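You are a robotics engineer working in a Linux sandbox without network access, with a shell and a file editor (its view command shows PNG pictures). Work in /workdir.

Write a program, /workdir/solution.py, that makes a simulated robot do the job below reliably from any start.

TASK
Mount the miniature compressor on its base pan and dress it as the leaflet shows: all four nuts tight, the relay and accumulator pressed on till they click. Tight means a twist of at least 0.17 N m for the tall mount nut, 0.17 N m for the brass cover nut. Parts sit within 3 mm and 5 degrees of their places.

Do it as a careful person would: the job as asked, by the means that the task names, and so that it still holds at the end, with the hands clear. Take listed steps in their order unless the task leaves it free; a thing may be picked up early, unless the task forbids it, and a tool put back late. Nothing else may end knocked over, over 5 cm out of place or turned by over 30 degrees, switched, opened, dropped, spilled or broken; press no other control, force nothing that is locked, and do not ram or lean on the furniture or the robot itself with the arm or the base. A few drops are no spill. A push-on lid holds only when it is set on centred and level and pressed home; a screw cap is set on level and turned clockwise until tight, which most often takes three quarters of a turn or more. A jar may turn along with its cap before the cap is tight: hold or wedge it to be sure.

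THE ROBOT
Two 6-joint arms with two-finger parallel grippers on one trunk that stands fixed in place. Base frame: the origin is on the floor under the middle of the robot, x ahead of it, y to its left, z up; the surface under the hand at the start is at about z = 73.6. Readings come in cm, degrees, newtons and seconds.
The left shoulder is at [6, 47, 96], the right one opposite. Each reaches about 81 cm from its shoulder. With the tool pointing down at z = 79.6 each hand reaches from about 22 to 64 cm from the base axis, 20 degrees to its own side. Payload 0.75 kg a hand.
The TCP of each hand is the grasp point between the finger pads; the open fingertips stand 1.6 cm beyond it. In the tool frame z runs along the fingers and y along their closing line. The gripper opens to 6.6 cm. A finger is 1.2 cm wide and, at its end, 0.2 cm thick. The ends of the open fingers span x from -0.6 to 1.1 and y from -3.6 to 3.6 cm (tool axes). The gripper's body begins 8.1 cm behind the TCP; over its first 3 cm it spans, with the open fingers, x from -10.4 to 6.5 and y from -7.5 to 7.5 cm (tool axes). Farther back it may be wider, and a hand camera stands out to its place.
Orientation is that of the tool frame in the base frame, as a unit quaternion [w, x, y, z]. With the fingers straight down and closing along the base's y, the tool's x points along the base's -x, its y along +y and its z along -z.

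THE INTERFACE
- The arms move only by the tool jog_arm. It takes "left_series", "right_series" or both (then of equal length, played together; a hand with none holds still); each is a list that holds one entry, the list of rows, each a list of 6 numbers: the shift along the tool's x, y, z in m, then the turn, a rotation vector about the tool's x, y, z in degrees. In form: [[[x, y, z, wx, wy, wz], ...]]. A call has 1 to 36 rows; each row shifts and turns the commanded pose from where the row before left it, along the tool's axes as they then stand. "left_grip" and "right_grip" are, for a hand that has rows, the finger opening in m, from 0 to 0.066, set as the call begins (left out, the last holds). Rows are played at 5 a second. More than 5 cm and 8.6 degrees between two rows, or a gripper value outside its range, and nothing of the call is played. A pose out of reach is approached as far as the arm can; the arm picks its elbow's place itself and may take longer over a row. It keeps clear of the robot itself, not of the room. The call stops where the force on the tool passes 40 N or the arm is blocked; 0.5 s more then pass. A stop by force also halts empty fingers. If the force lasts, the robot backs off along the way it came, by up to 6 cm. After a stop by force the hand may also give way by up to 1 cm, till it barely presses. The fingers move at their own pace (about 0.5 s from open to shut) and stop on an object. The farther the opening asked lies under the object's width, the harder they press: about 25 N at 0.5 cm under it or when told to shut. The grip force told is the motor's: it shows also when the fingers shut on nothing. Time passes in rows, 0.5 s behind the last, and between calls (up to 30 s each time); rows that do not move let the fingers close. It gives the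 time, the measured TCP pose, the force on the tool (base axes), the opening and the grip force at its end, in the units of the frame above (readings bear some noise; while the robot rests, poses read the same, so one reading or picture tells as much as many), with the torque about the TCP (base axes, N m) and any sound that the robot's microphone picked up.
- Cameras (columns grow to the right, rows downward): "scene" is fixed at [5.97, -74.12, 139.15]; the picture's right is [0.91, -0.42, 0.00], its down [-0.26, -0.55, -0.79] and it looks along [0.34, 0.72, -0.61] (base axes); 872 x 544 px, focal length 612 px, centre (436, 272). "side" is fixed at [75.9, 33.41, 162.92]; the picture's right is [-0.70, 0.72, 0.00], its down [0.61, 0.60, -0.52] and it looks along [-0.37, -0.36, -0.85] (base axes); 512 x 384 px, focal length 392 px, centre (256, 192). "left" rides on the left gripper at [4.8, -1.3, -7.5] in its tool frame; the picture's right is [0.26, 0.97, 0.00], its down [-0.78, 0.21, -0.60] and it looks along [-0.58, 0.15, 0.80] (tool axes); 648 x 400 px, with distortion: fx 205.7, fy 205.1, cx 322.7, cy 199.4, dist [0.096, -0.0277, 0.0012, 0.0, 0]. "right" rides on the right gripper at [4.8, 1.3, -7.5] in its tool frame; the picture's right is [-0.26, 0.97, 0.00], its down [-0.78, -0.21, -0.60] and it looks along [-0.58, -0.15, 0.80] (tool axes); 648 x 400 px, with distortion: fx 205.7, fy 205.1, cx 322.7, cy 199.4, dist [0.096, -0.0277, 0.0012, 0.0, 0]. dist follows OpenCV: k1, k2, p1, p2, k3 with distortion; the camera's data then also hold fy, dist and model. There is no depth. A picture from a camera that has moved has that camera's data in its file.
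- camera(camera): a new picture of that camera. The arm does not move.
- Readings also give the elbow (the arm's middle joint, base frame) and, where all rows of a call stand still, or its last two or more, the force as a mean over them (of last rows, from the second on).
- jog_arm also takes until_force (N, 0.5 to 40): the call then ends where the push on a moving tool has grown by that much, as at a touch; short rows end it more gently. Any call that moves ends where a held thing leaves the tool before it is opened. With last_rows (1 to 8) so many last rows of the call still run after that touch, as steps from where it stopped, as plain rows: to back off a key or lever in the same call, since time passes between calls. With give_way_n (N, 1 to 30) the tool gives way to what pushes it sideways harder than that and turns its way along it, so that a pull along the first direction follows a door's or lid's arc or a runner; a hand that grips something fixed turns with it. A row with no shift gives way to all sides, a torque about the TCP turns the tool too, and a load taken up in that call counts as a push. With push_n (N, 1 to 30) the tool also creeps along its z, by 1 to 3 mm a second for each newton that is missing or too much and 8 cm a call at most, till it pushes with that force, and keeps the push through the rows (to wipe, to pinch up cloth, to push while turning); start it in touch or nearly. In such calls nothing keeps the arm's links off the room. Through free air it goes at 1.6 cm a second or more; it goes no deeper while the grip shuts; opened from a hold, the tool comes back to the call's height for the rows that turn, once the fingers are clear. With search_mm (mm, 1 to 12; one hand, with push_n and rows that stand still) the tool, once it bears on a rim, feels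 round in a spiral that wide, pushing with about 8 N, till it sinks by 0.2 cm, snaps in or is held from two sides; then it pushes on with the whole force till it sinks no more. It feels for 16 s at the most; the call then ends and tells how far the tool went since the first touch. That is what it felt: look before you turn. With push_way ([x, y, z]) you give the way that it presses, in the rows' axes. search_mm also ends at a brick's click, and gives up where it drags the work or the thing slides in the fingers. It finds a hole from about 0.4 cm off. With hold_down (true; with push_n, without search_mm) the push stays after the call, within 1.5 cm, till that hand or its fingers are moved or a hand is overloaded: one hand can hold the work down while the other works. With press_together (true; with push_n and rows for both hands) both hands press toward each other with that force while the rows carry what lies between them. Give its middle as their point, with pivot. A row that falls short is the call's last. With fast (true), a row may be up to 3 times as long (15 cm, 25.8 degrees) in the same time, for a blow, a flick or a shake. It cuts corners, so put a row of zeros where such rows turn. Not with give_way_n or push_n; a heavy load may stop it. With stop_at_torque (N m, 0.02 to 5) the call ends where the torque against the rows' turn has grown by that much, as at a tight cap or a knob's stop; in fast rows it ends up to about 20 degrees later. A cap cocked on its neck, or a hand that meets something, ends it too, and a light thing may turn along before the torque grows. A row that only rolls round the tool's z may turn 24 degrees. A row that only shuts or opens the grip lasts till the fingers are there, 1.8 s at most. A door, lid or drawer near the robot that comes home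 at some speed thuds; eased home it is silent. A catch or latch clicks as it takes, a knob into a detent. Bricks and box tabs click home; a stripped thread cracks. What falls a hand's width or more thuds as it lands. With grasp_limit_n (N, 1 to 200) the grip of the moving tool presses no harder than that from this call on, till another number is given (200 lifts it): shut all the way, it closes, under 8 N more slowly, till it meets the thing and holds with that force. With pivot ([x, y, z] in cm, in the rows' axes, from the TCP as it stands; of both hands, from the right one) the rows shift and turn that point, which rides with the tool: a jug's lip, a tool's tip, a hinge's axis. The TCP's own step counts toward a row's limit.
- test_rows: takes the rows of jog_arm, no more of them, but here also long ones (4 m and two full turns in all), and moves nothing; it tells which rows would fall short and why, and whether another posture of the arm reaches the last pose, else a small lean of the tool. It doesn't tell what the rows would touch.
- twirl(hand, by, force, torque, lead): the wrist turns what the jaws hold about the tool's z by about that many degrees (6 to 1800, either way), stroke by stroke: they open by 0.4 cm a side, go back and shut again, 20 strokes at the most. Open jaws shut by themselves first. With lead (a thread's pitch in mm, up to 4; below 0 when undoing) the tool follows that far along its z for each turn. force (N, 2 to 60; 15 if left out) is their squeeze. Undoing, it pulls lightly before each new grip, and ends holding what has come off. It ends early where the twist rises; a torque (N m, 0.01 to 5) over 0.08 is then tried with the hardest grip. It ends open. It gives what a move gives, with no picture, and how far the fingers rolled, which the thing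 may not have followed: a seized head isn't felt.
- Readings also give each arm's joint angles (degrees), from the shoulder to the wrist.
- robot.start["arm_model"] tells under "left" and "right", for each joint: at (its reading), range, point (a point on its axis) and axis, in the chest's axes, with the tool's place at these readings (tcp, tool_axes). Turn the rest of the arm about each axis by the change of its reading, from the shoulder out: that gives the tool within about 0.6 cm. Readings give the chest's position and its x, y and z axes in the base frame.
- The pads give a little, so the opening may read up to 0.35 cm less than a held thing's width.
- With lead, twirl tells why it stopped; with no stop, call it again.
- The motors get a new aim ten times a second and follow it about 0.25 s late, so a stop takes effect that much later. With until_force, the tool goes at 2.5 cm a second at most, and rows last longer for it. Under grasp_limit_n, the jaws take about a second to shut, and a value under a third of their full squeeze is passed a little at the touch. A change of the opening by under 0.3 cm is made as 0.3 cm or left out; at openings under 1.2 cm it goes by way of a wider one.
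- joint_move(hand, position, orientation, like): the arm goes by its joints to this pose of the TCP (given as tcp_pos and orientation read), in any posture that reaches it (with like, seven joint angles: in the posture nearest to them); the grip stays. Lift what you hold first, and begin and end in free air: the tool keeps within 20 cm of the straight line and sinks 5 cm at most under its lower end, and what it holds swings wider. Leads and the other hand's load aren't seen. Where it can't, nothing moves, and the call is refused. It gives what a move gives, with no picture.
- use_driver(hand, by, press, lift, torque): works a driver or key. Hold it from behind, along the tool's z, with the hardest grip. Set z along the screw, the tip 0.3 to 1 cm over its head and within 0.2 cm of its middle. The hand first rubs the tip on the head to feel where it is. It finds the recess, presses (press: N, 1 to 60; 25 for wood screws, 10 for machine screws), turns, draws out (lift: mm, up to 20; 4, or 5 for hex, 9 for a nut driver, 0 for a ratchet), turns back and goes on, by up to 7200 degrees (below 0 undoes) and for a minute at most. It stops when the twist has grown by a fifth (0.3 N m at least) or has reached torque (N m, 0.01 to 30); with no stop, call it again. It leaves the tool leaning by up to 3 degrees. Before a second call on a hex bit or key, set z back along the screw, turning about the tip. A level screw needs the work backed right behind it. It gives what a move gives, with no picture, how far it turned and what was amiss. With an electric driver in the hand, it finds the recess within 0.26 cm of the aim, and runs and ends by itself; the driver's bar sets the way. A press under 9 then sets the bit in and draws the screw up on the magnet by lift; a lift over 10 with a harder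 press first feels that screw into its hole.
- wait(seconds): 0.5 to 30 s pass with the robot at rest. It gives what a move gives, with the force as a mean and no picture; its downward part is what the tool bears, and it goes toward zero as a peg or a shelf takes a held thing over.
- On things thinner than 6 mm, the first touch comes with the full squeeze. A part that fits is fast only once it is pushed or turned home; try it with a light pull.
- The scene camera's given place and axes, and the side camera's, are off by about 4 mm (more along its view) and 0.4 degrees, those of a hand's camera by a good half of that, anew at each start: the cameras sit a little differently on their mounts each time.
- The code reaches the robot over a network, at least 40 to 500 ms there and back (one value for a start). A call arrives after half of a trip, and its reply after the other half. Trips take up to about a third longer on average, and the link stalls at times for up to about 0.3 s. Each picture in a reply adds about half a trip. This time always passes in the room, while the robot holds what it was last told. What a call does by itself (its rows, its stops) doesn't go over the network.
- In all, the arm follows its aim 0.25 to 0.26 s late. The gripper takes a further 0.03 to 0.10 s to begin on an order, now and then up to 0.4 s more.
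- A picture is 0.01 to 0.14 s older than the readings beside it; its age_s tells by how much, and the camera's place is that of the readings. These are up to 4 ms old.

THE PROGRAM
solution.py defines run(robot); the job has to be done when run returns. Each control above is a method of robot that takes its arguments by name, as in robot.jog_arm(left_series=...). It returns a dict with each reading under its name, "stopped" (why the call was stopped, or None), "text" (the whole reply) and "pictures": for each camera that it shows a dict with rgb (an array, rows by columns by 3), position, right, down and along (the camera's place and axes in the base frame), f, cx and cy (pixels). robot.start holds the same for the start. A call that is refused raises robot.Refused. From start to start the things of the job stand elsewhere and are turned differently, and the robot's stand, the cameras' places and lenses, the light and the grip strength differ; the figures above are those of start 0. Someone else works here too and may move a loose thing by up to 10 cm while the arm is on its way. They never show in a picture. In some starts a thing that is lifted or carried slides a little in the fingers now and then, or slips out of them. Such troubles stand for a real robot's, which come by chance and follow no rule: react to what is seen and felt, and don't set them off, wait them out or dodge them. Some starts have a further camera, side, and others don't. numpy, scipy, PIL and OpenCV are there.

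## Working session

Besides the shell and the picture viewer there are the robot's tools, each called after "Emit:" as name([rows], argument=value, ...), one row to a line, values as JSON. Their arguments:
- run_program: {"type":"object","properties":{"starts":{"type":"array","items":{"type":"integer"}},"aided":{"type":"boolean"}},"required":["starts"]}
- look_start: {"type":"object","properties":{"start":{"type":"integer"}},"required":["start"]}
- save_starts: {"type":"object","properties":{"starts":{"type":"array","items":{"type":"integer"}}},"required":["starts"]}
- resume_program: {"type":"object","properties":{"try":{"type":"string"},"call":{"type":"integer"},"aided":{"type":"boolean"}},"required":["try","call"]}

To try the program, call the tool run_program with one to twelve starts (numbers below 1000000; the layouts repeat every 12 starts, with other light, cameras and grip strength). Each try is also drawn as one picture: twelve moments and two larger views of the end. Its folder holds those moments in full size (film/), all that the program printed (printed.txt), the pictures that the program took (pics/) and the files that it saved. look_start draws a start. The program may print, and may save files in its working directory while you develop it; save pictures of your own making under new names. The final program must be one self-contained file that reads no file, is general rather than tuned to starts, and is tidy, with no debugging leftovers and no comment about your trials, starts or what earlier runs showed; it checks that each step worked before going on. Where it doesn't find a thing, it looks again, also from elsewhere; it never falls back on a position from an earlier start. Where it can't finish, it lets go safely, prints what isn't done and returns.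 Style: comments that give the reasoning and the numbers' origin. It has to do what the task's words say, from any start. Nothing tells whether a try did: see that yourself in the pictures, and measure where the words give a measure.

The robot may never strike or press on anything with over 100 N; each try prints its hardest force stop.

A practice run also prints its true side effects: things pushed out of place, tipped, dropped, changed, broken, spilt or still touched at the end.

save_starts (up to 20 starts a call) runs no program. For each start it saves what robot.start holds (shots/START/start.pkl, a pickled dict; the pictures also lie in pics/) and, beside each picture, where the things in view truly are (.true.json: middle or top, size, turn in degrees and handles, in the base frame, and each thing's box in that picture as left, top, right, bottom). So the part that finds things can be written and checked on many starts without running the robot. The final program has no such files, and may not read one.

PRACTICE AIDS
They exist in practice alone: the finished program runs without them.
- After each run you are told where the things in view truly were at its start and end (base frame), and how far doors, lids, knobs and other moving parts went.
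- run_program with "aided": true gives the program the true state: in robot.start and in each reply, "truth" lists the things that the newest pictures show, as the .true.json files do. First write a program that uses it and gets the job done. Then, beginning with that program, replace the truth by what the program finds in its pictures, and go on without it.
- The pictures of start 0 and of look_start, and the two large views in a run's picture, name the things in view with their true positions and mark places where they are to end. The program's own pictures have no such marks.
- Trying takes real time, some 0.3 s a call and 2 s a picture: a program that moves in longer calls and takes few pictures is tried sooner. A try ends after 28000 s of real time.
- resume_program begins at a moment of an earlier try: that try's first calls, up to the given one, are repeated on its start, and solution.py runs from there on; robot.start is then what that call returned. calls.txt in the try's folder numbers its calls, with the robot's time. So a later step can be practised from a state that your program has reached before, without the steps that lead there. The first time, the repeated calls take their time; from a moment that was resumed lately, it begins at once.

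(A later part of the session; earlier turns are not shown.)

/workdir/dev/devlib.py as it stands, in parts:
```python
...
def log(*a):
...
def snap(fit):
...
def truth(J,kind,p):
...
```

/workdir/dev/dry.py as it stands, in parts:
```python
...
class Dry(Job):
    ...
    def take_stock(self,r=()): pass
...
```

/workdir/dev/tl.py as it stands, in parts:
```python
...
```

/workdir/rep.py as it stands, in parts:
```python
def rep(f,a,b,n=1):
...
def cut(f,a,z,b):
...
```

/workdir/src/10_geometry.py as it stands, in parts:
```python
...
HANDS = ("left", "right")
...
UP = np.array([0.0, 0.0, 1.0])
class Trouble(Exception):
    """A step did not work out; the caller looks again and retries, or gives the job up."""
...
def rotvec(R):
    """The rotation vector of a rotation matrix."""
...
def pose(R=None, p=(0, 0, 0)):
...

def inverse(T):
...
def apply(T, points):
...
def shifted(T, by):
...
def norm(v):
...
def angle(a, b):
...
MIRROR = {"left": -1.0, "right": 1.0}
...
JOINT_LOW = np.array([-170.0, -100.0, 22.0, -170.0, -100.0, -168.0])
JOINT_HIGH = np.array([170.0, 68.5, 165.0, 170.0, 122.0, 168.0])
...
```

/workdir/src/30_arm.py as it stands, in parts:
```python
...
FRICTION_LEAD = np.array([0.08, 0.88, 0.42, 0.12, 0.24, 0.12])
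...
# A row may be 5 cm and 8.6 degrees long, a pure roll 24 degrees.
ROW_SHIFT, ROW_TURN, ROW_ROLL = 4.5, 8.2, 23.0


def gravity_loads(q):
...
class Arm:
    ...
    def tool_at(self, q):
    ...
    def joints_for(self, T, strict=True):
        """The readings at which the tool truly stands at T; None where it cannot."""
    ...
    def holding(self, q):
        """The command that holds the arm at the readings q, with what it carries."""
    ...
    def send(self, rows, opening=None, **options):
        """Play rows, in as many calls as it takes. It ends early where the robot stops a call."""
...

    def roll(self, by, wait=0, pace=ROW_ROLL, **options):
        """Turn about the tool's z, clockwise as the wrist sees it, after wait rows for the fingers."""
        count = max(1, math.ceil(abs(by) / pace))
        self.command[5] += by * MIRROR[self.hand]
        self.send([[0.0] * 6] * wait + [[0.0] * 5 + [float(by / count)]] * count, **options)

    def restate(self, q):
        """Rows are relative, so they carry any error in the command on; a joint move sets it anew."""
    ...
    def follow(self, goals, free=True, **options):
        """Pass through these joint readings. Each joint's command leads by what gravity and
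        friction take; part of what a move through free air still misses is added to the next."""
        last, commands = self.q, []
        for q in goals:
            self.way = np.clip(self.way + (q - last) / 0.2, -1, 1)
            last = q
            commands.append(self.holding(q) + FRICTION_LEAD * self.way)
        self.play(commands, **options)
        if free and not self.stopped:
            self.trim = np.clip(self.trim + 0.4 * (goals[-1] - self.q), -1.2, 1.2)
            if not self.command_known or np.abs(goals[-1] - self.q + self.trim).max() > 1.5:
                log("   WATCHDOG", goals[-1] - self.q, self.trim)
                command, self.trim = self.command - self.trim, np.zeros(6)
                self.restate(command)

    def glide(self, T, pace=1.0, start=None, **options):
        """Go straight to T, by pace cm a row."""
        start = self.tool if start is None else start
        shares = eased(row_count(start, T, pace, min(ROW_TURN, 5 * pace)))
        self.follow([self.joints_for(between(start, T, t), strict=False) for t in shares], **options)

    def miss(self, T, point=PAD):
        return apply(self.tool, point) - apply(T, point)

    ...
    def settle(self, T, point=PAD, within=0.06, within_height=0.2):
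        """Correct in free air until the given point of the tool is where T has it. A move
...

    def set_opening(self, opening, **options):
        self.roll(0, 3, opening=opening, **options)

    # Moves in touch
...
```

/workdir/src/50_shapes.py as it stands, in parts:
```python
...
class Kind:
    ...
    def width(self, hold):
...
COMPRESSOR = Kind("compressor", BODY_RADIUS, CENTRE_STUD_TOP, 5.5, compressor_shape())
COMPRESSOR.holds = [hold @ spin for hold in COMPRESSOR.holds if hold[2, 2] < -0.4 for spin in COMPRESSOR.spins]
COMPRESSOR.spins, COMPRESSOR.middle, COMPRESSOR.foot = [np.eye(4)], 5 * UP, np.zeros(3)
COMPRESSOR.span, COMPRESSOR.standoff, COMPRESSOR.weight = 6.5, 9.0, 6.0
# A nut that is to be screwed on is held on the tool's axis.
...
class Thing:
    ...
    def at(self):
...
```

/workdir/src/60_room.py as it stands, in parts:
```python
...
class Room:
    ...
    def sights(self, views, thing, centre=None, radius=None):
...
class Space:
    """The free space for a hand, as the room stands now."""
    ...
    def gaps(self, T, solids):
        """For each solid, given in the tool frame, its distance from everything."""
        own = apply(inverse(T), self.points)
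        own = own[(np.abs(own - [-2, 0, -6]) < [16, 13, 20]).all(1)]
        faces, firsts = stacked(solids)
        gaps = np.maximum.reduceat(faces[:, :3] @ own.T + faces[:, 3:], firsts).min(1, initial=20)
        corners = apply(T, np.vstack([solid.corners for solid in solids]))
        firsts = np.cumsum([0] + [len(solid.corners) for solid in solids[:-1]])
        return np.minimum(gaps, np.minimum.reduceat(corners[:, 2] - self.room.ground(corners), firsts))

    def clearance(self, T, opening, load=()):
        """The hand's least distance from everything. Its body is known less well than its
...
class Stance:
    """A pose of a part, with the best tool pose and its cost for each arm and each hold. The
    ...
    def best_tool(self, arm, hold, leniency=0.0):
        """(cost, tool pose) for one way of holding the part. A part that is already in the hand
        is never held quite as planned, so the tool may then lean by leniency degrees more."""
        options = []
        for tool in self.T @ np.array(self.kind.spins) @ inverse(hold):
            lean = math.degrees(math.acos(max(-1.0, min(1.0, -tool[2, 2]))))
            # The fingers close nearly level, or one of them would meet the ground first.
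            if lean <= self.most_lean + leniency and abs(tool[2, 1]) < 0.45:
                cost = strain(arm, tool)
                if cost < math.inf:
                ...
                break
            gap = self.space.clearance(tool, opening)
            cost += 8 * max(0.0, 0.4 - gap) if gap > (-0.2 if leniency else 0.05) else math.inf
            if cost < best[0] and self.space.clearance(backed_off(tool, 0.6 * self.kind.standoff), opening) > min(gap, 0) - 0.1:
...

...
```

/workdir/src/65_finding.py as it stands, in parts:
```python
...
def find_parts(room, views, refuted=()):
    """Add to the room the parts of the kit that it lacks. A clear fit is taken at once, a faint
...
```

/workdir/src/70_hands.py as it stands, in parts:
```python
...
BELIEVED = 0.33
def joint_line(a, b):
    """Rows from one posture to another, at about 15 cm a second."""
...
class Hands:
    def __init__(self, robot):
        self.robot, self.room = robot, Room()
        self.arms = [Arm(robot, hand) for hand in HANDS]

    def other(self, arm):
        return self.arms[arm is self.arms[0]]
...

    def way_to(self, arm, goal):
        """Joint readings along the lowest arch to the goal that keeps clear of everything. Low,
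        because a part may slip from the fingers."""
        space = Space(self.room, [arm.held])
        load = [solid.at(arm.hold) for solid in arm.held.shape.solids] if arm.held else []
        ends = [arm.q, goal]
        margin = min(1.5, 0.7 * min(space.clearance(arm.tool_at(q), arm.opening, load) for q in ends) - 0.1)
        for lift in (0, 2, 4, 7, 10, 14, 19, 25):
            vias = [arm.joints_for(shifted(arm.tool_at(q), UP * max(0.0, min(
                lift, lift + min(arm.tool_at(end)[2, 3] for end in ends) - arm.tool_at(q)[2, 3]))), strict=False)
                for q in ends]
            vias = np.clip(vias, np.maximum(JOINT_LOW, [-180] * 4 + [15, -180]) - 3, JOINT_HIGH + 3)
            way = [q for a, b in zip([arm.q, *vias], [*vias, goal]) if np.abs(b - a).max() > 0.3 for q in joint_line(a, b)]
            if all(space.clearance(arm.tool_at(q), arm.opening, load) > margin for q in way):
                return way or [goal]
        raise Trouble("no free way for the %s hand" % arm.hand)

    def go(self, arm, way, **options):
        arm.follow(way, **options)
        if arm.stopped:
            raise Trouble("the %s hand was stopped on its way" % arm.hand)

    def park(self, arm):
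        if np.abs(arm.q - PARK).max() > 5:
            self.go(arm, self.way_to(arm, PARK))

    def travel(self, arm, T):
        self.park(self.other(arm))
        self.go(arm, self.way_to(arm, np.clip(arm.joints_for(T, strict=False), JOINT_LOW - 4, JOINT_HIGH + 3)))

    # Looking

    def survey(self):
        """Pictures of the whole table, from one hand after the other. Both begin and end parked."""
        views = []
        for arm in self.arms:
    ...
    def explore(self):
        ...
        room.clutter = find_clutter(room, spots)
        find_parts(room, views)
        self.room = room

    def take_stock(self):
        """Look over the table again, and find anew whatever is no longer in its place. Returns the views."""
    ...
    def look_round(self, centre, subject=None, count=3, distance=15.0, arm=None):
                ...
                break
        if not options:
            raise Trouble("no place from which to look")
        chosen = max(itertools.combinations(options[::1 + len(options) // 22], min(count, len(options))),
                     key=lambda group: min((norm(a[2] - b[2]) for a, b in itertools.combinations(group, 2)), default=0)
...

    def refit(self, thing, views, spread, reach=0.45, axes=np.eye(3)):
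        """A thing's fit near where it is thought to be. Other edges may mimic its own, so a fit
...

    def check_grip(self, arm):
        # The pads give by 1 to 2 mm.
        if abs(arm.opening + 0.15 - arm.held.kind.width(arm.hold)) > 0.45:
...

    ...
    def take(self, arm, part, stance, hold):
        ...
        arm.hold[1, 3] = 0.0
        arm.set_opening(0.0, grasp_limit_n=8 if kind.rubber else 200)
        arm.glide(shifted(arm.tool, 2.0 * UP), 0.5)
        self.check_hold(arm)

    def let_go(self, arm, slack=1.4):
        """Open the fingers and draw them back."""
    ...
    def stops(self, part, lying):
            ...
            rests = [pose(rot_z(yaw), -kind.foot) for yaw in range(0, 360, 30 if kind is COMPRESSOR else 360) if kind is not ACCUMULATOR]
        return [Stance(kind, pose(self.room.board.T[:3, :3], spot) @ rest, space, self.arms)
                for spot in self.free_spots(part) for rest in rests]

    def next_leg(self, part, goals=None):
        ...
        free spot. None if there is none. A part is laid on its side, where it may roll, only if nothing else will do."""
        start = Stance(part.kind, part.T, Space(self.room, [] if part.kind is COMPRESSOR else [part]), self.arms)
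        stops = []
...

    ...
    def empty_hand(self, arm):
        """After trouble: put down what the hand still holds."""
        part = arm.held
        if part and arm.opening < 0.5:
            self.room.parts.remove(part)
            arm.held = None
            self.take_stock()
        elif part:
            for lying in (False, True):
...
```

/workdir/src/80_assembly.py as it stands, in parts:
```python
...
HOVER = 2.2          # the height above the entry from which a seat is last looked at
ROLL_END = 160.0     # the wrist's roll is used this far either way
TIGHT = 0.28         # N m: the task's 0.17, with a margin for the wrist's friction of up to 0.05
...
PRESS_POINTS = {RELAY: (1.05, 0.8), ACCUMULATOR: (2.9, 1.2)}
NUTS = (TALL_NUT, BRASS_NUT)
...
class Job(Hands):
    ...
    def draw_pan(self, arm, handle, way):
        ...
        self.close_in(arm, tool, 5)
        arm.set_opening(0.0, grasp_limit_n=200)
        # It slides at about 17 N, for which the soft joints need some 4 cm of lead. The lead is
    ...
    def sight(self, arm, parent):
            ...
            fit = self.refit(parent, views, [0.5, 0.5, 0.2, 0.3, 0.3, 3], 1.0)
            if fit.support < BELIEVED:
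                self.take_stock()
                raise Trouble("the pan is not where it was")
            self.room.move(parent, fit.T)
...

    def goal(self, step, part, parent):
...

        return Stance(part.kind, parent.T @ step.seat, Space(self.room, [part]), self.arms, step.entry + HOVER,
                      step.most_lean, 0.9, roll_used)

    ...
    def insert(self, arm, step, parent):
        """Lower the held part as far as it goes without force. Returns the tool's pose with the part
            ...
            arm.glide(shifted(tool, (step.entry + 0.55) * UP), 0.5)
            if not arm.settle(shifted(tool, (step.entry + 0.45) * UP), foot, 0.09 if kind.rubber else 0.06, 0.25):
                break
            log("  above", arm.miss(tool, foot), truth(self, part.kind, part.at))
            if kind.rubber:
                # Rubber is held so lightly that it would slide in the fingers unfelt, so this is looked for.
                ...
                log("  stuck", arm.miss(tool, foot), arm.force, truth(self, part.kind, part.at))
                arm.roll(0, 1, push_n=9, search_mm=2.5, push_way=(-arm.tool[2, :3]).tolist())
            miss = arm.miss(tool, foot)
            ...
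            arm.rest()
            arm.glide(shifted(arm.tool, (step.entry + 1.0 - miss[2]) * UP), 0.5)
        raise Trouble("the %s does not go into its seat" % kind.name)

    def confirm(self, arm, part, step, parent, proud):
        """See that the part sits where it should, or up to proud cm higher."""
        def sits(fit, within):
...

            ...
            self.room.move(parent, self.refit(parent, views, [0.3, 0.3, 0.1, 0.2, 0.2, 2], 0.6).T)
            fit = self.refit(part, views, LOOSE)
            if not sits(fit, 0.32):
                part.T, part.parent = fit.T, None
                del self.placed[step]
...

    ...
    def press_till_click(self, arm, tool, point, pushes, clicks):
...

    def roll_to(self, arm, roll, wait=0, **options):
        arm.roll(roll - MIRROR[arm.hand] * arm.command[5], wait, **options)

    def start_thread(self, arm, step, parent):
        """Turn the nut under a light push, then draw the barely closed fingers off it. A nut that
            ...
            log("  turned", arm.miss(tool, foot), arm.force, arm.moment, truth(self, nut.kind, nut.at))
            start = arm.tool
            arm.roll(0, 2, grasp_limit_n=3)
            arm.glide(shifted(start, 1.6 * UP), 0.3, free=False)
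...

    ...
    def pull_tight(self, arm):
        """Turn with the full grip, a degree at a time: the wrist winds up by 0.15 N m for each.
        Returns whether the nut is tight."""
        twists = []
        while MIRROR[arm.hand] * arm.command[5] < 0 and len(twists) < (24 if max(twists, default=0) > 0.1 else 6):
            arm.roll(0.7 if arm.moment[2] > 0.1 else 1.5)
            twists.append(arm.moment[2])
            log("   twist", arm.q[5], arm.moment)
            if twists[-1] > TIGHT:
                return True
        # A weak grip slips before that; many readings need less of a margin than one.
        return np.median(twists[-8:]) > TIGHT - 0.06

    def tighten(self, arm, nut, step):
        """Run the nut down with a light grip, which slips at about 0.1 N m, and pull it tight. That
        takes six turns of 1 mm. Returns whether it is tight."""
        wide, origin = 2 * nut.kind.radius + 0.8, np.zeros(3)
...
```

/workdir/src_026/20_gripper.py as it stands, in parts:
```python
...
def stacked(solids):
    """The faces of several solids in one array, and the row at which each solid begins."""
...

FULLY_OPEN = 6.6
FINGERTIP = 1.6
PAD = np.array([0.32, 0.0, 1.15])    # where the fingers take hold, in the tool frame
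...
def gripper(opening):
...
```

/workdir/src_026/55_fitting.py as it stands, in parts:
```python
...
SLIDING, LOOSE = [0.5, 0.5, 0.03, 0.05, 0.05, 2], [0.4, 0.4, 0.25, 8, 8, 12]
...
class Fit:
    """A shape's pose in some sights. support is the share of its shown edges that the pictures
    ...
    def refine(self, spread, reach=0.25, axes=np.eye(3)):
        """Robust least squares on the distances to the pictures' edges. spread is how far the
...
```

```bash
cd /workdir && cat rep.py && python3 - <<'E'
from rep import *
# arm
rep('30',"""            commands.append(self.holding(q) + FRICTION_LEAD * self.way)
""","""            commands.append(self.holding(q) + FRICTION_LEAD * (1 + self.weight / 10) * self.way)
""")
cut('30',"""            self.trim = np.clip(self.trim + 0.4""","""    def glide(""","""            if not self.command_known or np.abs(goals[-1] - self.q + self.trim).max() > 1.3:
                log("   WATCHDOG", goals[-1] - self.q, self.trim)
                self.restate(self.command)
            self.trim = np.clip(self.trim + 0.4 * (goals[-1] - self.q), -1.2, 1.2)

""")
rep('30',"""    def miss(self, T, point=PAD):""","""    def lift(self, height):
        \"\"\"Rise straight up. A load holds the soft joints back, so the aim goes on by what is missing.\"\"\"
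        start, aim = self.tool, 0.0
        while self.miss(start)[2] < height - 0.4 and aim < height + 2.5:
            before, aim = aim, aim + height - self.miss(start)[2]
            self.glide(shifted(start, aim * UP), 0.5, shifted(start, before * UP), free=False)
            if self.stopped:
                break

    def miss(self, T, point=PAD):""")
rep('30',"""    def roll(self, by, wait=0, pace=ROW_ROLL, **options):
        \"\"\"Turn about the tool's z, clockwise as the wrist sees it, after wait rows for the fingers.\"\"\"
        count = max(1, math.ceil(abs(by) / pace))
        self.command[5] += by * MIRROR[self.hand]
        self.send([[0.0] * 6] * wait + [[0.0] * 5 + [float(by / count)]] * count, **options)
""","""    def roll(self, by, pace=ROW_ROLL, still=0, **options):
        \"\"\"Turn about the tool's z, clockwise as the wrist sees it, and then keep still for some rows.\"\"\"
        count = max(1, math.ceil(abs(by) / pace))
        self.command[5] += by * MIRROR[self.hand]
        self.send([[0.0] * 5 + [float(by / count)]] * count + [[0.0] * 6] * still, **options)
""")
rep('30',"""    def set_opening(self, opening, **options):
        self.roll(0, 3, opening=opening, **options)
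""","""    def pause(self, rows=3, **options):
        self.send([[0.0] * 6] * rows, **options)

    def set_opening(self, opening):
        self.pause(4, opening=opening)

    def squeeze(self, force=FULL_GRIP):
        self.pause(4 if force == FULL_GRIP else 6, opening=0.0, grasp_limit_n=force)
""")
rep('30',"""ROW_SHIFT, ROW_TURN, ROW_ROLL = 4.5, 8.2, 23.0
""","""ROW_SHIFT, ROW_TURN, ROW_ROLL = 4.5, 8.2, 23.0
FULL_GRIP = 200    # the value that lifts the limit on the grip
""")
# shapes
rep('50',"""COMPRESSOR.holds = [hold @ spin for hold in COMPRESSOR.holds if hold[2, 2] < -0.4 for spin in COMPRESSOR.spins]
""","""COMPRESSOR.holds = [hold @ spin for hold in COMPRESSOR.holds if hold[2, 2] < -0.4 for spin in COMPRESSOR.spins
                    if distances(gripper(FULLY_OPEN), apply(hold @ spin, COMPRESSOR.shape.skin)).min() > 0.35]
""")
rep('20',"""FULLY_OPEN = 6.6""","""def distances(solids, points):
    \"\"\"For each solid, about how far the nearest of the points is from it.\"\"\"
    faces, firsts = stacked(solids)
    return np.maximum.reduceat(faces[:, :3] @ points.T + faces[:, 3:], firsts).min(1, initial=20)


FULLY_OPEN = 6.6""")
# room
rep('60',"""        own = own[(np.abs(own - [-2, 0, -6]) < [16, 13, 20]).all(1)]
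        faces, firsts = stacked(solids)
        gaps = np.maximum.reduceat(faces[:, :3] @ own.T + faces[:, 3:], firsts).min(1, initial=20)
""","""        gaps = distances(solids, own[(np.abs(own - [-2, 0, -6]) < [16, 13, 20]).all(1)])
""")
rep('60',"""            gap = self.space.clearance(tool, opening)
""","""            gap = self.space.clearance(tool, opening, gripper(min(opening, self.kind.width(hold)))[:2])
""")
# hands
cut('70',"    def way_to(","    def park(",'''    def way_to(self, arm, goal):
        """Joint readings along the lowest arch to the goal that keeps clear of everything. Low,
        because a part may slip from the fingers. Its ends may be close to things; the clearance
        has to grow with the distance from them."""
        space = Space(self.room, [arm.held])
        load = [solid.at(arm.hold) for solid in arm.held.shape.solids] if arm.held else []
        ends = [arm.tool, arm.tool_at(goal)]
        gaps = [space.clearance(end, arm.opening, load) for end in ends]

        def clear(q):
            T = arm.tool_at(q)
            needs = [0.7 * gap - 0.1 + 0.2 * norm((T - end)[:2, 3]) + 0.01 * norm(rotvec(inverse(end) @ T))
                     for end, gap in zip(ends, gaps)]
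            return space.clearance(T, arm.opening, load) > min(1.5 + arm.weight / 10, *needs)

        def line(a, b):
            return joint_line(a, b) if np.abs(b - a).max() > 0.3 else []

        for lift in (0, 2, 4, 7, 10, 14, 19, 25):
            height = lift + min(end[2, 3] for end in ends)
            up, down = np.clip([arm.joints_for(shifted(end, UP * max(0.0, height - end[2, 3])), strict=False) for end in ends],
                               np.maximum(JOINT_LOW, [-180] * 4 + [15, -180]) - 3, JOINT_HIGH + 3)
            way = line(up, down) + line(down, goal)
            if all(map(clear, way)):
                return line(arm.q, up) + way or [goal]
        raise Trouble("no free way for the %s hand" % arm.hand)

    def go(self, arm, way, **options):
        arm.follow(way, **options)
        if arm.stopped:
            arm.lift(4)
            self.stock_taken = False
            raise Trouble("the %s hand was stopped on its way" % arm.hand)

''')
rep('70',"""        self.arms = [Arm(robot, hand) for hand in HANDS]
""","""        self.arms = [Arm(robot, hand) for hand in HANDS]
        self.stock_taken = True    # false once something has fallen or may have been pushed
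""")
rep('70',"""        find_parts(room, views)
        return views
""","""        find_parts(room, views)
        self.stock_taken = True
        return views
""")
rep('70',"""        if not options:
            raise Trouble("no place from which to look")
""","")
rep('70',"""        if fit.support < BELIEVED:
            return False
""","""        # Chrome mirrors the board and shows few of its edges, so they are counted rather than their share.
        if fit.gain < 11:
            return False
""")
rep('70',"""        arm.set_opening(0.0, grasp_limit_n=8 if kind.rubber else 200)
        arm.glide(shifted(arm.tool, 2.0 * UP), 0.5)
""","""        arm.squeeze(8 if kind.rubber else FULL_GRIP)
        arm.lift(2.0)
""")
rep('70',"""Space(self.room, [] if part.kind is COMPRESSOR else [part])""","""Space(self.room, [part])""")
rep('70',"""        return [Stance(kind, pose(self.room.board.T[:3, :3], spot) @ rest, space, self.arms)
""","""        # The part never lands quite as planned, so more reach is asked than taking it needs.
        return [Stance(kind, pose(self.room.board.T[:3, :3], spot) @ rest, space, self.arms, 3.5, 53)
""")
rep('70',"""    def check_grip(self, arm):
""","""    def has_lost(self, arm):
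        arm.pause(6)
        return arm.opening < 0.5

    def check_grip(self, arm):
""")
rep('70',"""        if part and arm.opening < 0.5:
            self.room.parts.remove(part)
            arm.held = None
            self.take_stock()
""","""        if part and self.has_lost(arm):
            self.room.parts.remove(part)
            arm.held, self.stock_taken = None, False
            arm.lift(part.kind.standoff)
""")
# assembly
rep('80',"arm.set_opening(0.0, grasp_limit_n=200)","arm.squeeze()")
rep('80',"""            if not arm.settle(shifted(tool, (step.entry + 0.45) * UP), foot, 0.09 if kind.rubber else 0.06, 0.25):
                break
""","""            if not arm.settle(shifted(tool, (step.entry + 0.45) * UP), foot, 0.09 if kind.rubber else 0.06, 0.25):
                arm.lift(HOVER)
                break
""")
rep('80',"arm.roll(0, 1, push_n=9,","arm.pause(2, push_n=9,")
rep('80',"""            arm.glide(shifted(arm.tool, (step.entry + 1.0 - miss[2]) * UP), 0.5)
""","""            arm.lift(step.entry + 1.2 - miss[2])
""")
rep('80',"""            fit = self.refit(part, views, LOOSE)
            if not sits(fit, 0.32):
""","""            sights = self.room.sights(views, part, radius=part.kind.height + step.entry)
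            fit = max((Fit(part.shape, shifted(part.T, rise * UP), sights).refine(LOOSE)
                       for rise in np.arange(0, step.entry + 0.4, 0.4)), key=lambda fit: fit.gain)
            log("  confirm", fit.T[:3, 3] - part.at, angle(fit.T[:3, 2], part.axis), fit.support, fit.gain, snap(fit))
            if not sits(fit, 0.32):
""")
rep('80',"""    def roll_to(self, arm, roll, wait=0, **options):
        arm.roll(roll - MIRROR[arm.hand] * arm.command[5], wait, **options)
""","""    def roll_to(self, arm, roll, **options):
        arm.roll(roll - MIRROR[arm.hand] * arm.command[5], **options)
""")
cut('80',"""            start = arm.tool
            arm.roll(0, 2, grasp_limit_n=3)""","""        raise Trouble("the %s does not take the thread\"""","""            arm.pause(grasp_limit_n=3)
            arm.lift(2.0)
            arm.pause(2)
            log("  pulled", arm.miss(tool), arm.force, arm.opening, truth(self, nut.kind, nut.at))
            if arm.opening < 2 * nut.kind.radius - 0.4:
                arm.held = None
                return
            arm.squeeze()
""")
cut('80',"    def pull_tight(","    def tighten(",'''    def pull_tight(self, arm):
        """Turn in small steps with the full grip. Once the nut bears, the twist grows by about 0.01 N m
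        a degree. Returns whether the nut is tight."""
        twists = []
        while len(twists) < (35 if max(twists, default=0) > 0.1 else 8):
            arm.roll(2.0, still=3)
            twists.append(arm.moment[2])
            log("   twist", arm.q[5], arm.moment)
            if min(twists[-2:]) > TIGHT:
                return True
        # A weak grip slips before that; many readings need less of a margin than two.
        return np.median(twists[-8:]) > TIGHT - 0.04

''')
rep('80',"""            arm.roll(0, 5, opening=0.0, grasp_limit_n=200 if snug else 9)
""","""            arm.squeeze(FULL_GRIP if snug else 11)
""")
rep('80',"""            self.roll_to(arm, ROLL_END, 2 if snug else 0, grasp_limit_n=9, stop_at_torque=0.08)
""","""            self.roll_to(arm, ROLL_END, pace=ROW_ROLL if stroke < 4 else 12, grasp_limit_n=11, stop_at_torque=0.07)
""")
cut('80',"""        if part.kind in NUTS:
            self.start_thread""","""        part.T, part.parent = parent.T @ step.seat, parent""","""        try:
            if part.kind in NUTS:
                self.start_thread(arm, step, parent)
            else:
                tool, foot = self.insert(arm, step, parent)
                if part.kind in PRESS_POINTS:
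                    self.press_till_click(arm, tool, foot, (10, 14, 18), self.clicks)
                self.let_go(arm, 0.9)
        except Trouble as trouble:
            log("  trouble over the seat", trouble)
            # What leaves the fingers over its seat may have stayed there, which is looked at next.
            if norm(((arm.tool @ arm.hold) - parent.T @ step.seat)[:2, 3]) > 1 or not self.has_lost(arm):
                raise
            self.let_go(arm, 2 * part.kind.radius)
""")
rep('80',"""            if arm.clicks == self.clicks:
""","""            if arm.clicks == self.clicks:
                self.confirm(arm, part, step, parent, step.catch)
""")
rep('80',"""                    self.empty_hand(arm)
""","""                    self.empty_hand(arm)
                if self.room.pan and not self.stock_taken:
                    self.take_stock()
""")
E
grep -n "roll(0" src/*; ./mk; cd dev; python3 dry.py 1 2 9 | tail -12; grep -h INSPECT ../runs/02[68]*/log.txt | grep "tall nut" | awk '{for(i=1;i<=NF;i++) if($i ~ /^snap/) if ($(i-1)<30) print}'
```

```text
def rep(f,a,b,n=1):
    import glob
    f=glob.glob(f'/workdir/src/{f}*')[0] if '/' not in f else '/workdir/'+f
    s=open(f).read()
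    assert s.count(a)==n or (n==0 and a in s),(f,s.count(a),a)
    open(f,'w').write(s.replace(a,b))
def cut(f,a,z,b):
    import glob
    f=glob.glob(f'/workdir/src/{f}*')[0] if '/' not in f else '/workdir/'+f
    s=open(f).read(); assert s.count(a)==1,(f,s.count(a),a)
    i=s.index(a); j=s.index(z,i+1) if z else len(s)
    open(f,'w').write(s[:i]+b+s[j:])
L1 cpu 25 legs 33 looks 148 mou:l9>9 bus:l1>1 mou:l9>9 mou:l19>19 nut:l1>1 acc:r9>10L rel:l2>1L [DRAW 5.3 l [-9.  5.  2.] lean20 0.3 asl17-> [-8.5 18.1] -41] mou:l9>9! mou:l1>1! mou:l1>1! com:r19>19 com:r40>40! bus:l1>1! bus:l19>20! bus:l1>1! nut:l1>1! nut:l9>9 nut:l1>1! nut:l1>1! acc:r42(3)>50(4)! pro:r9>10 pro:l30>30 pro:l1>1! rel:l0>0L rel:l40>50 rel:l1>1! cov:r9>10 cov:l40>40 cov:l1>1! bra:r10>10 bra:l30>30 bra:l1>1!
L2 cpu 24 legs 31 looks 140 bra:r0>0 [DRAW 2.7 r [-9. -3.  2.] lean10 0.9 asl8-> [-7.9 -4.3] -2] mou:r32>10! mou:l10>10 mou:r20>20! mou:l10>10 mou:r20>20! com:r10>10! bus:r30>30 bus:r0>0! bus:l30>30! bus:l0>0 bus:r20>20! nut:l10>10 nut:r20>20 nut:r0>0! nut:l20>20 nut:r20>20 nut:r0>0! nut:l20>20 nut:r20>20 nut:r0>0! cov:r0>0 acc:r15>3L acc:r40>50! pro:r0>0! rel:l35(3)>50L rel:l40>50 rel:r20>20! cov:r0>0! bra:r0>0!
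L9 cpu 23 legs 23 looks 124 pro:r0>0 bra:r0>0 [DRAW 2.7 r [-9. -5.  2.] lean0 0.9 asl18-> [-5.7 -4.7] -4] mou:l20>20! mou:l10>10! mou:l15>30! com:r0>0! bus:l30>30! bus:l10>10! bus:l0>0 bus:r20>20! nut:l0>0 nut:r20>20 nut:r0>0! nut:l0>0! nut:l0>0 nut:r20>20 nut:r0>0! acc:r43>50! pro:r0>0! rel:l10>10! cov:r0>0! bra:r0>0!
INSPECT tall nut [35.28 20.24 75.76] [-0.62  1.34  0.15] 88.04 0.07 -36.10 snap63  TRUE [43.4, 22.1, 75.7] y121 t90
INSPECT tall nut [ 45.89 -36.36  75.81] [ 1.07 -0.59  0.11] 93.68 0.17 -16.45 snap71  TRUE [46.2, -37.5, 75.8] y-136 t0
INSPECT tall nut [33.06 11.86 75.41] [ 1.39 -0.19 -1.15] 16.10 0.20 -9.19 snap84  
INSPECT tall nut [42.14 -9.97 77.08] [-0.23 -0.06 -0.04] 16.80 0.18 -0.97 snap86  
INSPECT tall nut [33.98 11.37 75.77] [-0.02 -0.01 -0.16] 89.49 0.37 27.90 snap88  
INSPECT tall nut [31.62 16.55 75.72] [-0.12  0.08  0.05] 88.26 0.37 29.79 snap91  
INSPECT tall nut [ 55.78 -17.98  77.93] [-0.49 -0.82 -3.8 ] 165.21 0.26 0.65 snap70  TRUE [55.2, -17.4, 82.2] y51 t0
INSPECT tall nut [ 40.83 -16.75  78.31] [ 0.01 -0.06  0.15] 85.80 0.25 -1.04 snap84  TRUE [36.4, -4.5, 76.8] y-41 t0
INSPECT tall nut [31.74 11.89 75.74] [ 0.02 -0.07  0.04] 89.24 0.37 24.15 snap85  TRUE [32.5, 11.8, 75.7] y47 t90
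INSPECT tall nut [ 44.22 -34.13  75.69] [-0.07  0.02 -0.03] 88.47 0.33 19.85 snap88  TRUE [44.8, -34.3, 75.7] y2 t90
INSPECT tall nut [ 47.49 -17.68  77.57] [ 0.69  0.26 -0.52] 83.80 0.34 5.10 snap86  TRUE [55.8, -16.7, 81.7] y-18 t0
```

Emit:
run_program(starts=[9,7,0,3,4,8,10,6], aided=true)

```text
start 9: the program ran to its end; ended at 1469 s after 706 calls; force stops 0; side effects: none; picture: runs/029_start9/film.png
truly, at the start (base frame, cm): miniature compressor middle [50.7, -22.5, 81.5], turned 97.0 degrees; black rubber mount middle [28.0, 20.8, 76.6], turned 111.0 degrees; red rubber bush middle [30.7, 14.3, 76.5], turned 41.0 degrees; black rubber mount middle [24.0, 36.5, 76.3], turned 179.0 degrees; red rubber bush middle [47.0, 37.1, 76.5], turned 11.0 degrees; black rubber mount middle [29.5, 32.9, 76.6], turned -90.0 degrees; red rubber bush middle [44.6, 28.8, 76.5], turned -155.0 degrees; overload protector middle [39.1, -14.2, 76.7], turned -145.0 degrees; round terminal cover middle [38.5, -29.9, 77.2], turned -161.0 degrees; tall mount nut middle [51.8, 32.3, 77.0], turned 178.0 degrees; tall mount nut middle [52.6, 20.7, 77.0], turned 29.0 degrees; tall mount nut middle [49.9, 26.8, 77.0], turned 9.0 degrees; suction accumulator middle [33.0, -20.5, 77.3], turned 85.0 degrees; blue start relay middle [34.6, 18.0, 76.7], turned 139.0 degrees; brass cover nut middle [29.8, -0.6, 76.5], turned -137.0 degrees; beige kit board middle [43.2, 2.3, 75.9], turned -82.0 degrees
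truly, at the end (base frame, cm): miniature compressor middle [38.9, -4.1, 84.5], turned -85.0 degrees; black rubber mount middle [44.8, -3.4, 77.8], turned -159.0 degrees; red rubber bush middle [30.6, 14.2, 76.5], turned 41.0 degrees; black rubber mount middle [34.6, -10.8, 77.8], turned -8.0 degrees; red rubber bush middle [46.9, 37.0, 76.5], turned 11.0 degrees; black rubber mount middle [33.4, 1.7, 77.8], turned 159.0 degrees; red rubber bush middle [44.4, 28.7, 76.5], turned -155.0 degrees; overload protector middle [37.7, -5.7, 87.7], turned -88.0 degrees; round terminal cover middle [37.6, -4.1, 88.0], turned -128.0 degrees; tall mount nut middle [51.7, 32.2, 77.0], turned 178.0 degrees; tall mount nut middle [52.5, 20.7, 77.0], turned 29.0 degrees; tall mount nut middle [49.8, 26.7, 77.0], turned 9.0 degrees; suction accumulator middle [32.4, -4.6, 85.2], turned 132.0 degrees; blue start relay middle [37.5, -2.6, 87.6], turned 60.0 degrees; brass cover nut middle [37.6, -4.2, 90.3], turned 102.0 degrees; short return bend middle [50.8, 57.7, 77.5], turned -82.0 degrees
DONE 704 1458.8 54.903243742

start 7: the program ran to its end; ended at 1243 s after 600 calls; force stops 0; side effects: none; picture: runs/029_start7/film.png
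truly, at the start (base frame, cm): miniature compressor middle [41.6, -39.4, 81.3], turned -96.0 degrees; black rubber mount middle [42.7, 4.0, 76.4], turned 0.0 degrees; red rubber bush middle [50.5, 14.3, 76.3], turned -109.0 degrees; black rubber mount middle [48.6, 23.5, 76.0], turned -47.0 degrees; red rubber bush middle [43.5, 18.9, 76.3], turned 150.0 degrees; black rubber mount middle [35.4, 6.4, 76.0], turned -133.0 degrees; red rubber bush middle [56.0, 2.6, 76.3], turned -103.0 degrees; overload protector middle [22.6, -36.1, 75.6], turned 17.0 degrees; round terminal cover middle [22.8, -44.9, 76.6], turned 163.0 degrees; tall mount nut middle [59.7, 16.0, 76.8], turned -11.0 degrees; tall mount nut middle [40.4, 13.7, 76.8], turned -144.0 degrees; tall mount nut middle [67.7, 13.4, 76.8], turned -30.0 degrees; suction accumulator middle [26.8, -16.0, 76.1], turned 177.0 degrees; blue start relay middle [47.8, 5.7, 76.5], turned 105.0 degrees; brass cover nut middle [31.4, -7.6, 75.4], turned 174.0 degrees; beige kit board middle [46.0, -14.2, 75.7], turned -104.0 degrees
truly, at the end (base frame, cm): miniature compressor middle [50.4, -15.3, 84.3], turned -105.0 degrees; black rubber mount middle [56.1, -16.6, 77.6], turned -60.0 degrees; red rubber bush middle [50.5, 14.3, 76.3], turned -109.0 degrees; black rubber mount middle [44.1, -20.2, 77.6], turned 163.0 degrees; red rubber bush middle [43.5, 19.0, 76.3], turned 150.0 degrees; black rubber mount middle [47.2, -8.0, 77.6], turned 136.0 degrees; red rubber bush middle [56.0, 2.6, 76.3], turned -103.0 degrees; overload protector middle [48.7, -16.4, 87.3], turned -83.0 degrees; round terminal cover middle [49.1, -14.9, 87.8], turned 108.0 degrees; tall mount nut middle [59.7, 16.0, 76.8], turned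 -11.0 degrees; tall mount nut middle [40.5, 13.8, 76.8], turned -144.0 degrees; tall mount nut middle [67.7, 13.5, 76.8], turned -30.0 degrees; suction accumulator middle [44.1, -13.6, 85.0], turned -119.0 degrees; blue start relay middle [49.5, -13.5, 87.3], turned 104.0 degrees; brass cover nut middle [49.1, -15.0, 90.1], turned -10.0 degrees; folded work shirt middle [34.7, -70.5, 77.5], turned -103.0 degrees
DONE 598 1231.5 67.103337688

start 0: the program ran to its end; ended at 978 s after 491 calls; force stops 0; side effects: none; picture: runs/029_start0/film.png
truly, at the start (base frame, cm): miniature compressor middle [51.1, -28.5, 80.3], turned -88.0 degrees; black rubber mount middle [30.2, 25.6, 75.4], turned -34.0 degrees; red rubber bush middle [43.9, 14.4, 75.3], turned 11.0 degrees; black rubber mount middle [58.2, 29.5, 75.4], turned -3.0 degrees; red rubber bush middle [49.7, 14.7, 75.3], turned 34.0 degrees; black rubber mount middle [52.3, 26.2, 75.4], turned -98.0 degrees; red rubber bush middle [30.9, 3.9, 75.3], turned -71.0 degrees; overload protector middle [42.5, -41.7, 74.4], turned -10.0 degrees; round terminal cover middle [32.5, -15.8, 76.0], turned -72.0 degrees; tall mount nut middle [36.7, 18.6, 75.8], turned -179.0 degrees; tall mount nut middle [41.9, 33.1, 74.9], turned 16.0 degrees; tall mount nut middle [60.7, 22.0, 74.8], turned -89.0 degrees; suction accumulator middle [34.0, -39.7, 76.1], turned 59.0 degrees; blue start relay middle [58.1, 14.9, 75.5], turned -127.0 degrees; brass cover nut middle [29.5, -26.8, 74.7], turned 106.0 degrees; beige kit board middle [45.0, -4.2, 74.7], turned -88.0 degrees
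truly, at the end (base frame, cm): miniature compressor middle [42.9, -8.4, 83.3], turned -91.0 degrees; black rubber mount middle [38.0, -2.1, 76.6], turned -167.0 degrees; red rubber bush middle [43.8, 14.3, 75.3], turned 11.0 degrees; black rubber mount middle [37.9, -14.5, 76.6], turned 8.0 degrees; red rubber bush middle [49.6, 14.7, 75.3], turned 34.0 degrees; black rubber mount middle [48.8, -8.5, 76.6], turned 148.0 degrees; red rubber bush middle [45.5, 27.4, 75.3], turned -70.0 degrees; overload protector middle [42.4, -41.6, 74.4], turned -10.0 degrees; round terminal cover middle [56.4, -35.5, 76.0], turned -116.0 degrees; tall mount nut middle [36.6, 18.5, 75.8], turned -179.0 degrees; tall mount nut middle [41.9, 33.1, 74.9], turned 16.0 degrees; tall mount nut middle [60.7, 22.0, 74.8], turned -89.0 degrees; suction accumulator middle [36.4, -8.3, 84.0], turned 119.0 degrees; blue start relay middle [58.0, 14.8, 75.5], turned -127.0 degrees; brass cover nut middle [29.5, -26.8, 74.7], turned 106.0 degrees; folded work shirt middle [49.6, -61.5, 76.5], turned -87.0 degrees
GAVE UP 13 the right hand does not get to its grip

start 3: the program ran to its end; ended at 1061 s after 516 calls; force stops 1, the hardest at 40 N; side effects: none; picture: runs/029_start3/film.png
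truly, at the start (base frame, cm): miniature compressor middle [69.2, -36.8, 79.8], turned -81.0 degrees; black rubber mount middle [39.2, 6.7, 74.8], turned 12.0 degrees; red rubber bush middle [64.9, 20.8, 74.3], turned -120.0 degrees; black rubber mount middle [64.3, 28.8, 74.4], turned 26.0 degrees; red rubber bush middle [56.4, 29.8, 74.2], turned 6.0 degrees; black rubber mount middle [50.5, 23.6, 74.8], turned -147.0 degrees; red rubber bush middle [50.0, 15.8, 74.7], turned -161.0 degrees; overload protector middle [55.9, -43.2, 74.9], turned 159.0 degrees; round terminal cover middle [38.6, -22.2, 75.2], turned 119.0 degrees; tall mount nut middle [36.3, 11.6, 75.2], turned 79.0 degrees; tall mount nut middle [38.5, 25.8, 75.2], turned -38.0 degrees; tall mount nut middle [43.2, 14.0, 75.2], turned 173.0 degrees; suction accumulator middle [42.7, -50.6, 74.6], turned -86.0 degrees; blue start relay middle [33.1, 23.1, 74.1], turned -38.0 degrees; brass cover nut middle [38.1, -29.0, 73.8], turned -77.0 degrees; beige kit board middle [52.7, -8.3, 74.2], turned -84.0 degrees
truly, at the end (base frame, cm): miniature compressor middle [60.4, -33.1, 79.8], turned -84.0 degrees; black rubber mount middle [52.3, -12.5, 76.0], turned -6.0 degrees; red rubber bush middle [64.9, 20.8, 74.3], turned -120.0 degrees; black rubber mount middle [42.1, -19.7, 76.0], turned -155.0 degrees; red rubber bush middle [56.4, 29.8, 74.2], turned 6.0 degrees; black rubber mount middle [41.1, -7.3, 76.0], turned -147.0 degrees; red rubber bush middle [49.7, 15.7, 74.7], turned -161.0 degrees; overload protector middle [55.1, -43.5, 74.9], turned 168.0 degrees; round terminal cover middle [45.8, -41.0, 75.4], turned 116.0 degrees; tall mount nut middle [36.1, 11.5, 75.2], turned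 79.0 degrees; tall mount nut middle [38.2, 25.7, 75.2], turned -38.0 degrees; tall mount nut middle [47.3, 9.8, 75.2], turned -132.0 degrees; suction accumulator middle [42.7, -50.6, 74.6], turned -86.0 degrees; blue start relay middle [33.1, 23.1, 74.1], turned -38.0 degrees; brass cover nut middle [38.1, -29.0, 73.8], turned -77.0 degrees; short return bend middle [61.2, 54.3, 75.8], turned -84.0 degrees
GAVE UP 5 the right hand was stopped on its way

start 4: the program ran to its end; ended at 1542 s after 728 calls; force stops 0; side effects: none; picture: runs/029_start4/film.png
truly, at the start (base frame, cm): miniature compressor middle [46.7, -39.8, 81.2], turned -103.0 degrees; black rubber mount middle [35.5, 2.9, 76.0], turned 4.0 degrees; red rubber bush middle [38.8, 11.8, 76.2], turned 148.0 degrees; black rubber mount middle [58.1, 2.1, 76.3], turned -6.0 degrees; red rubber bush middle [44.4, 21.7, 76.2], turned -146.0 degrees; black rubber mount middle [58.3, 18.2, 76.3], turned -54.0 degrees; red rubber bush middle [62.4, 6.8, 76.2], turned -81.0 degrees; overload protector middle [33.0, -34.7, 76.4], turned -167.0 degrees; round terminal cover middle [25.2, -37.5, 76.6], turned -169.0 degrees; tall mount nut middle [51.1, 10.4, 76.7], turned -115.0 degrees; tall mount nut middle [64.4, 17.6, 76.7], turned -81.0 degrees; tall mount nut middle [39.2, -4.5, 76.7], turned 156.0 degrees; suction accumulator middle [28.5, -22.9, 76.6], turned 165.0 degrees; blue start relay middle [42.6, 16.9, 76.5], turned -129.0 degrees; brass cover nut middle [37.2, -36.1, 76.2], turned 166.0 degrees; beige kit board middle [47.2, -14.8, 75.7], turned -103.0 degrees
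truly, at the end (base frame, cm): miniature compressor middle [49.6, -16.9, 84.2], turned -106.0 degrees; black rubber mount middle [46.4, -9.7, 77.5], turned -136.0 degrees; red rubber bush middle [38.8, 11.8, 76.2], turned 148.0 degrees; black rubber mount middle [55.3, -18.3, 77.5], turned -67.0 degrees; red rubber bush middle [44.4, 21.7, 76.2], turned -146.0 degrees; black rubber mount middle [43.2, -21.7, 77.5], turned -130.0 degrees; red rubber bush middle [62.4, 6.8, 76.2], turned -81.0 degrees; round terminal cover middle [48.4, -16.6, 87.7], turned 174.0 degrees; tall mount nut middle [51.1, 10.4, 76.7], turned -115.0 degrees; tall mount nut middle [64.4, 17.6, 76.7], turned -81.0 degrees; tall mount nut middle [49.8, -49.3, 76.7], turned 111.0 degrees; suction accumulator middle [43.3, -15.2, 84.9], turned 106.0 degrees; blue start relay middle [48.7, -15.2, 87.3], turned -138.0 degrees; brass cover nut middle [48.3, -16.6, 90.0], turned -24.0 degrees; folded work shirt middle [36.7, -71.3, 77.5], turned -102.0 degrees; folded work shirt middle [38.5, -71.2, 75.4], turned -105.0 degrees
DONE 726 1532.1 66.541207345

start 8: the program ran to its end; ended at 1111 s after 505 calls; force stops 0; side effects: none; picture: runs/029_start8/film.png
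truly, at the start (base frame, cm): miniature compressor middle [48.6, -29.1, 80.3], turned -97.0 degrees; black rubber mount middle [66.3, 30.1, 74.9], turned 42.0 degrees; red rubber bush middle [54.5, 16.9, 75.2], turned 105.0 degrees; black rubber mount middle [41.9, 21.4, 75.3], turned -113.0 degrees; red rubber bush middle [59.6, 15.3, 75.2], turned 56.0 degrees; black rubber mount middle [37.0, 28.7, 75.3], turned -89.0 degrees; red rubber bush middle [35.5, 9.8, 75.2], turned -4.0 degrees; overload protector middle [37.3, -31.0, 75.4], turned -101.0 degrees; round terminal cover middle [27.5, -33.4, 75.8], turned 18.0 degrees; tall mount nut middle [50.5, 32.9, 74.8], turned 100.0 degrees; tall mount nut middle [63.1, 21.1, 75.7], turned -174.0 degrees; tall mount nut middle [52.9, 24.2, 75.7], turned 154.0 degrees; suction accumulator middle [35.9, -1.4, 76.0], turned 64.0 degrees; blue start relay middle [32.1, 22.9, 74.6], turned -103.0 degrees; brass cover nut middle [29.4, -9.1, 74.7], turned 86.0 degrees; beige kit board middle [46.3, -4.1, 74.7], turned -97.0 degrees
truly, at the end (base frame, cm): miniature compressor middle [43.3, -9.3, 83.3], turned -97.0 degrees; black rubber mount middle [37.6, -14.9, 76.5], turned -67.0 degrees; red rubber bush middle [54.3, 16.9, 75.2], turned 105.0 degrees; black rubber mount middle [49.2, -10.0, 76.5], turned -68.0 degrees; red rubber bush middle [59.5, 15.2, 75.2], turned 56.0 degrees; black rubber mount middle [39.2, -2.4, 76.5], turned 158.0 degrees; red rubber bush middle [35.4, 9.7, 75.2], turned -4.0 degrees; overload protector middle [37.2, -31.1, 75.4], turned -101.0 degrees; round terminal cover middle [27.3, -33.5, 75.8], turned 18.0 degrees; tall mount nut middle [50.5, 32.9, 74.8], turned 100.0 degrees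; tall mount nut middle [63.0, 21.1, 75.7], turned -174.0 degrees; tall mount nut middle [52.8, 24.1, 75.7], turned 154.0 degrees; suction accumulator middle [36.8, -8.5, 84.1], turned 172.0 degrees; blue start relay middle [32.1, 22.9, 74.6], turned -103.0 degrees; brass cover nut middle [29.4, -9.1, 74.7], turned 86.0 degrees; folded work shirt middle [42.1, -61.4, 76.5], turned -96.0 degrees
GAVE UP 12 the accumulator cannot be pressed from above

start 10: the program ran to its end; ended at 1808 s after 806 calls; force stops 0; side effects: none; picture: runs/029_start10/film.png
truly, at the start (base frame, cm): miniature compressor middle [47.7, -27.0, 81.7], turned 173.0 degrees; black rubber mount middle [34.6, 5.5, 76.8], turned -178.0 degrees; red rubber bush middle [55.4, 14.5, 76.7], turned 13.0 degrees; black rubber mount middle [35.6, 16.7, 76.4], turned 38.0 degrees; red rubber bush middle [42.2, 32.7, 75.8], turned -19.0 degrees; black rubber mount middle [49.0, 31.0, 76.4], turned 20.0 degrees; red rubber bush middle [37.6, 27.5, 75.8], turned 85.0 degrees; overload protector middle [36.6, -8.1, 76.9], turned -8.0 degrees; round terminal cover middle [28.5, -28.4, 77.4], turned 54.0 degrees; tall mount nut middle [67.4, 22.8, 77.2], turned 72.0 degrees; tall mount nut middle [63.2, 26.8, 77.2], turned 84.0 degrees; tall mount nut middle [47.8, 20.6, 77.2], turned 31.0 degrees; suction accumulator middle [33.6, -16.7, 77.5], turned 44.0 degrees; blue start relay middle [42.9, 16.0, 76.9], turned 67.0 degrees; brass cover nut middle [29.3, -7.2, 75.8], turned -143.0 degrees; beige kit board middle [46.6, -6.4, 76.1], turned -102.0 degrees
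truly, at the end (base frame, cm): miniature compressor middle [46.7, -10.8, 84.7], turned -103.0 degrees; black rubber mount middle [52.6, -11.9, 78.0], turned 152.0 degrees; red rubber bush middle [55.3, 14.5, 76.7], turned 13.0 degrees; black rubber mount middle [43.4, -3.5, 78.0], turned 121.0 degrees; red rubber bush middle [42.2, 32.7, 75.8], turned -19.0 degrees; black rubber mount middle [40.5, -15.7, 78.0], turned 29.0 degrees; red rubber bush middle [37.6, 27.5, 75.8], turned 85.0 degrees; overload protector middle [45.1, -11.9, 87.7], turned -9.0 degrees; round terminal cover middle [45.5, -10.5, 88.2], turned 61.0 degrees; tall mount nut middle [67.4, 22.8, 77.2], turned 72.0 degrees; tall mount nut middle [63.1, 26.7, 77.2], turned 84.0 degrees; tall mount nut middle [55.2, 21.6, 77.2], turned 96.0 degrees; suction accumulator middle [40.4, -9.3, 85.4], turned -154.0 degrees; blue start relay middle [45.7, -9.0, 87.8], turned 75.0 degrees; brass cover nut middle [45.4, -10.5, 90.5], turned 19.0 degrees; folded work shirt middle [37.6, -63.2, 77.9], turned -101.0 degrees
DONE 804 1797.5 65.499066691

start 6: the program ran to its end; ended at 469 s after 197 calls; force stops 0; side effects: none; picture: runs/029_start6/film.png
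truly, at the start (base frame, cm): miniature compressor middle [49.3, -35.7, 79.9], turned -94.0 degrees; black rubber mount middle [32.8, 26.3, 74.5], turned -141.0 degrees; red rubber bush middle [48.6, 26.6, 74.3], turned 175.0 degrees; black rubber mount middle [32.3, 20.5, 74.5], turned 32.0 degrees; red rubber bush middle [38.2, 20.5, 74.9], turned 135.0 degrees; black rubber mount middle [55.9, 6.9, 75.0], turned 140.0 degrees; red rubber bush middle [54.4, 19.1, 74.9], turned 150.0 degrees; overload protector middle [45.6, -23.9, 75.1], turned -148.0 degrees; round terminal cover middle [27.9, -39.4, 75.3], turned -97.0 degrees; tall mount nut middle [64.5, 14.3, 74.4], turned 87.0 degrees; tall mount nut middle [61.7, 19.6, 75.4], turned 70.0 degrees; tall mount nut middle [34.9, 14.1, 75.4], turned 126.0 degrees; suction accumulator middle [34.3, -24.9, 75.7], turned 68.0 degrees; blue start relay middle [38.6, -3.6, 75.1], turned -3.0 degrees; brass cover nut middle [38.6, -35.3, 74.9], turned -24.0 degrees; base pan middle [50.0, -9.7, 77.0], turned -94.0 degrees
truly, at the end (base frame, cm): miniature compressor middle [49.3, -35.7, 79.9], turned -94.0 degrees; black rubber mount middle [32.7, 26.3, 74.5], turned -141.0 degrees; red rubber bush middle [48.6, 26.6, 74.3], turned 175.0 degrees; black rubber mount middle [32.2, 20.6, 74.5], turned 32.0 degrees; red rubber bush middle [38.1, 20.5, 74.9], turned 135.0 degrees; black rubber mount middle [52.0, 11.2, 75.0], turned 135.0 degrees; red rubber bush middle [54.4, 19.1, 74.9], turned 150.0 degrees; overload protector middle [45.6, -23.9, 75.1], turned -148.0 degrees; round terminal cover middle [27.8, -39.4, 75.3], turned -97.0 degrees; tall mount nut middle [64.5, 14.3, 74.4], turned 87.0 degrees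; tall mount nut middle [61.6, 19.7, 75.4], turned 70.0 degrees; tall mount nut middle [34.8, 14.1, 75.4], turned 126.0 degrees; suction accumulator middle [34.9, -23.5, 75.7], turned 65.0 degrees; blue start relay middle [54.0, -44.7, 75.1], turned -26.0 degrees; brass cover nut middle [38.6, -35.3, 74.9], turned -24.0 degrees; folded work shirt middle [44.4, -68.3, 76.1], turned -93.0 degrees
GAVE UP 2 the fingers cannot get at the rubber mount
```

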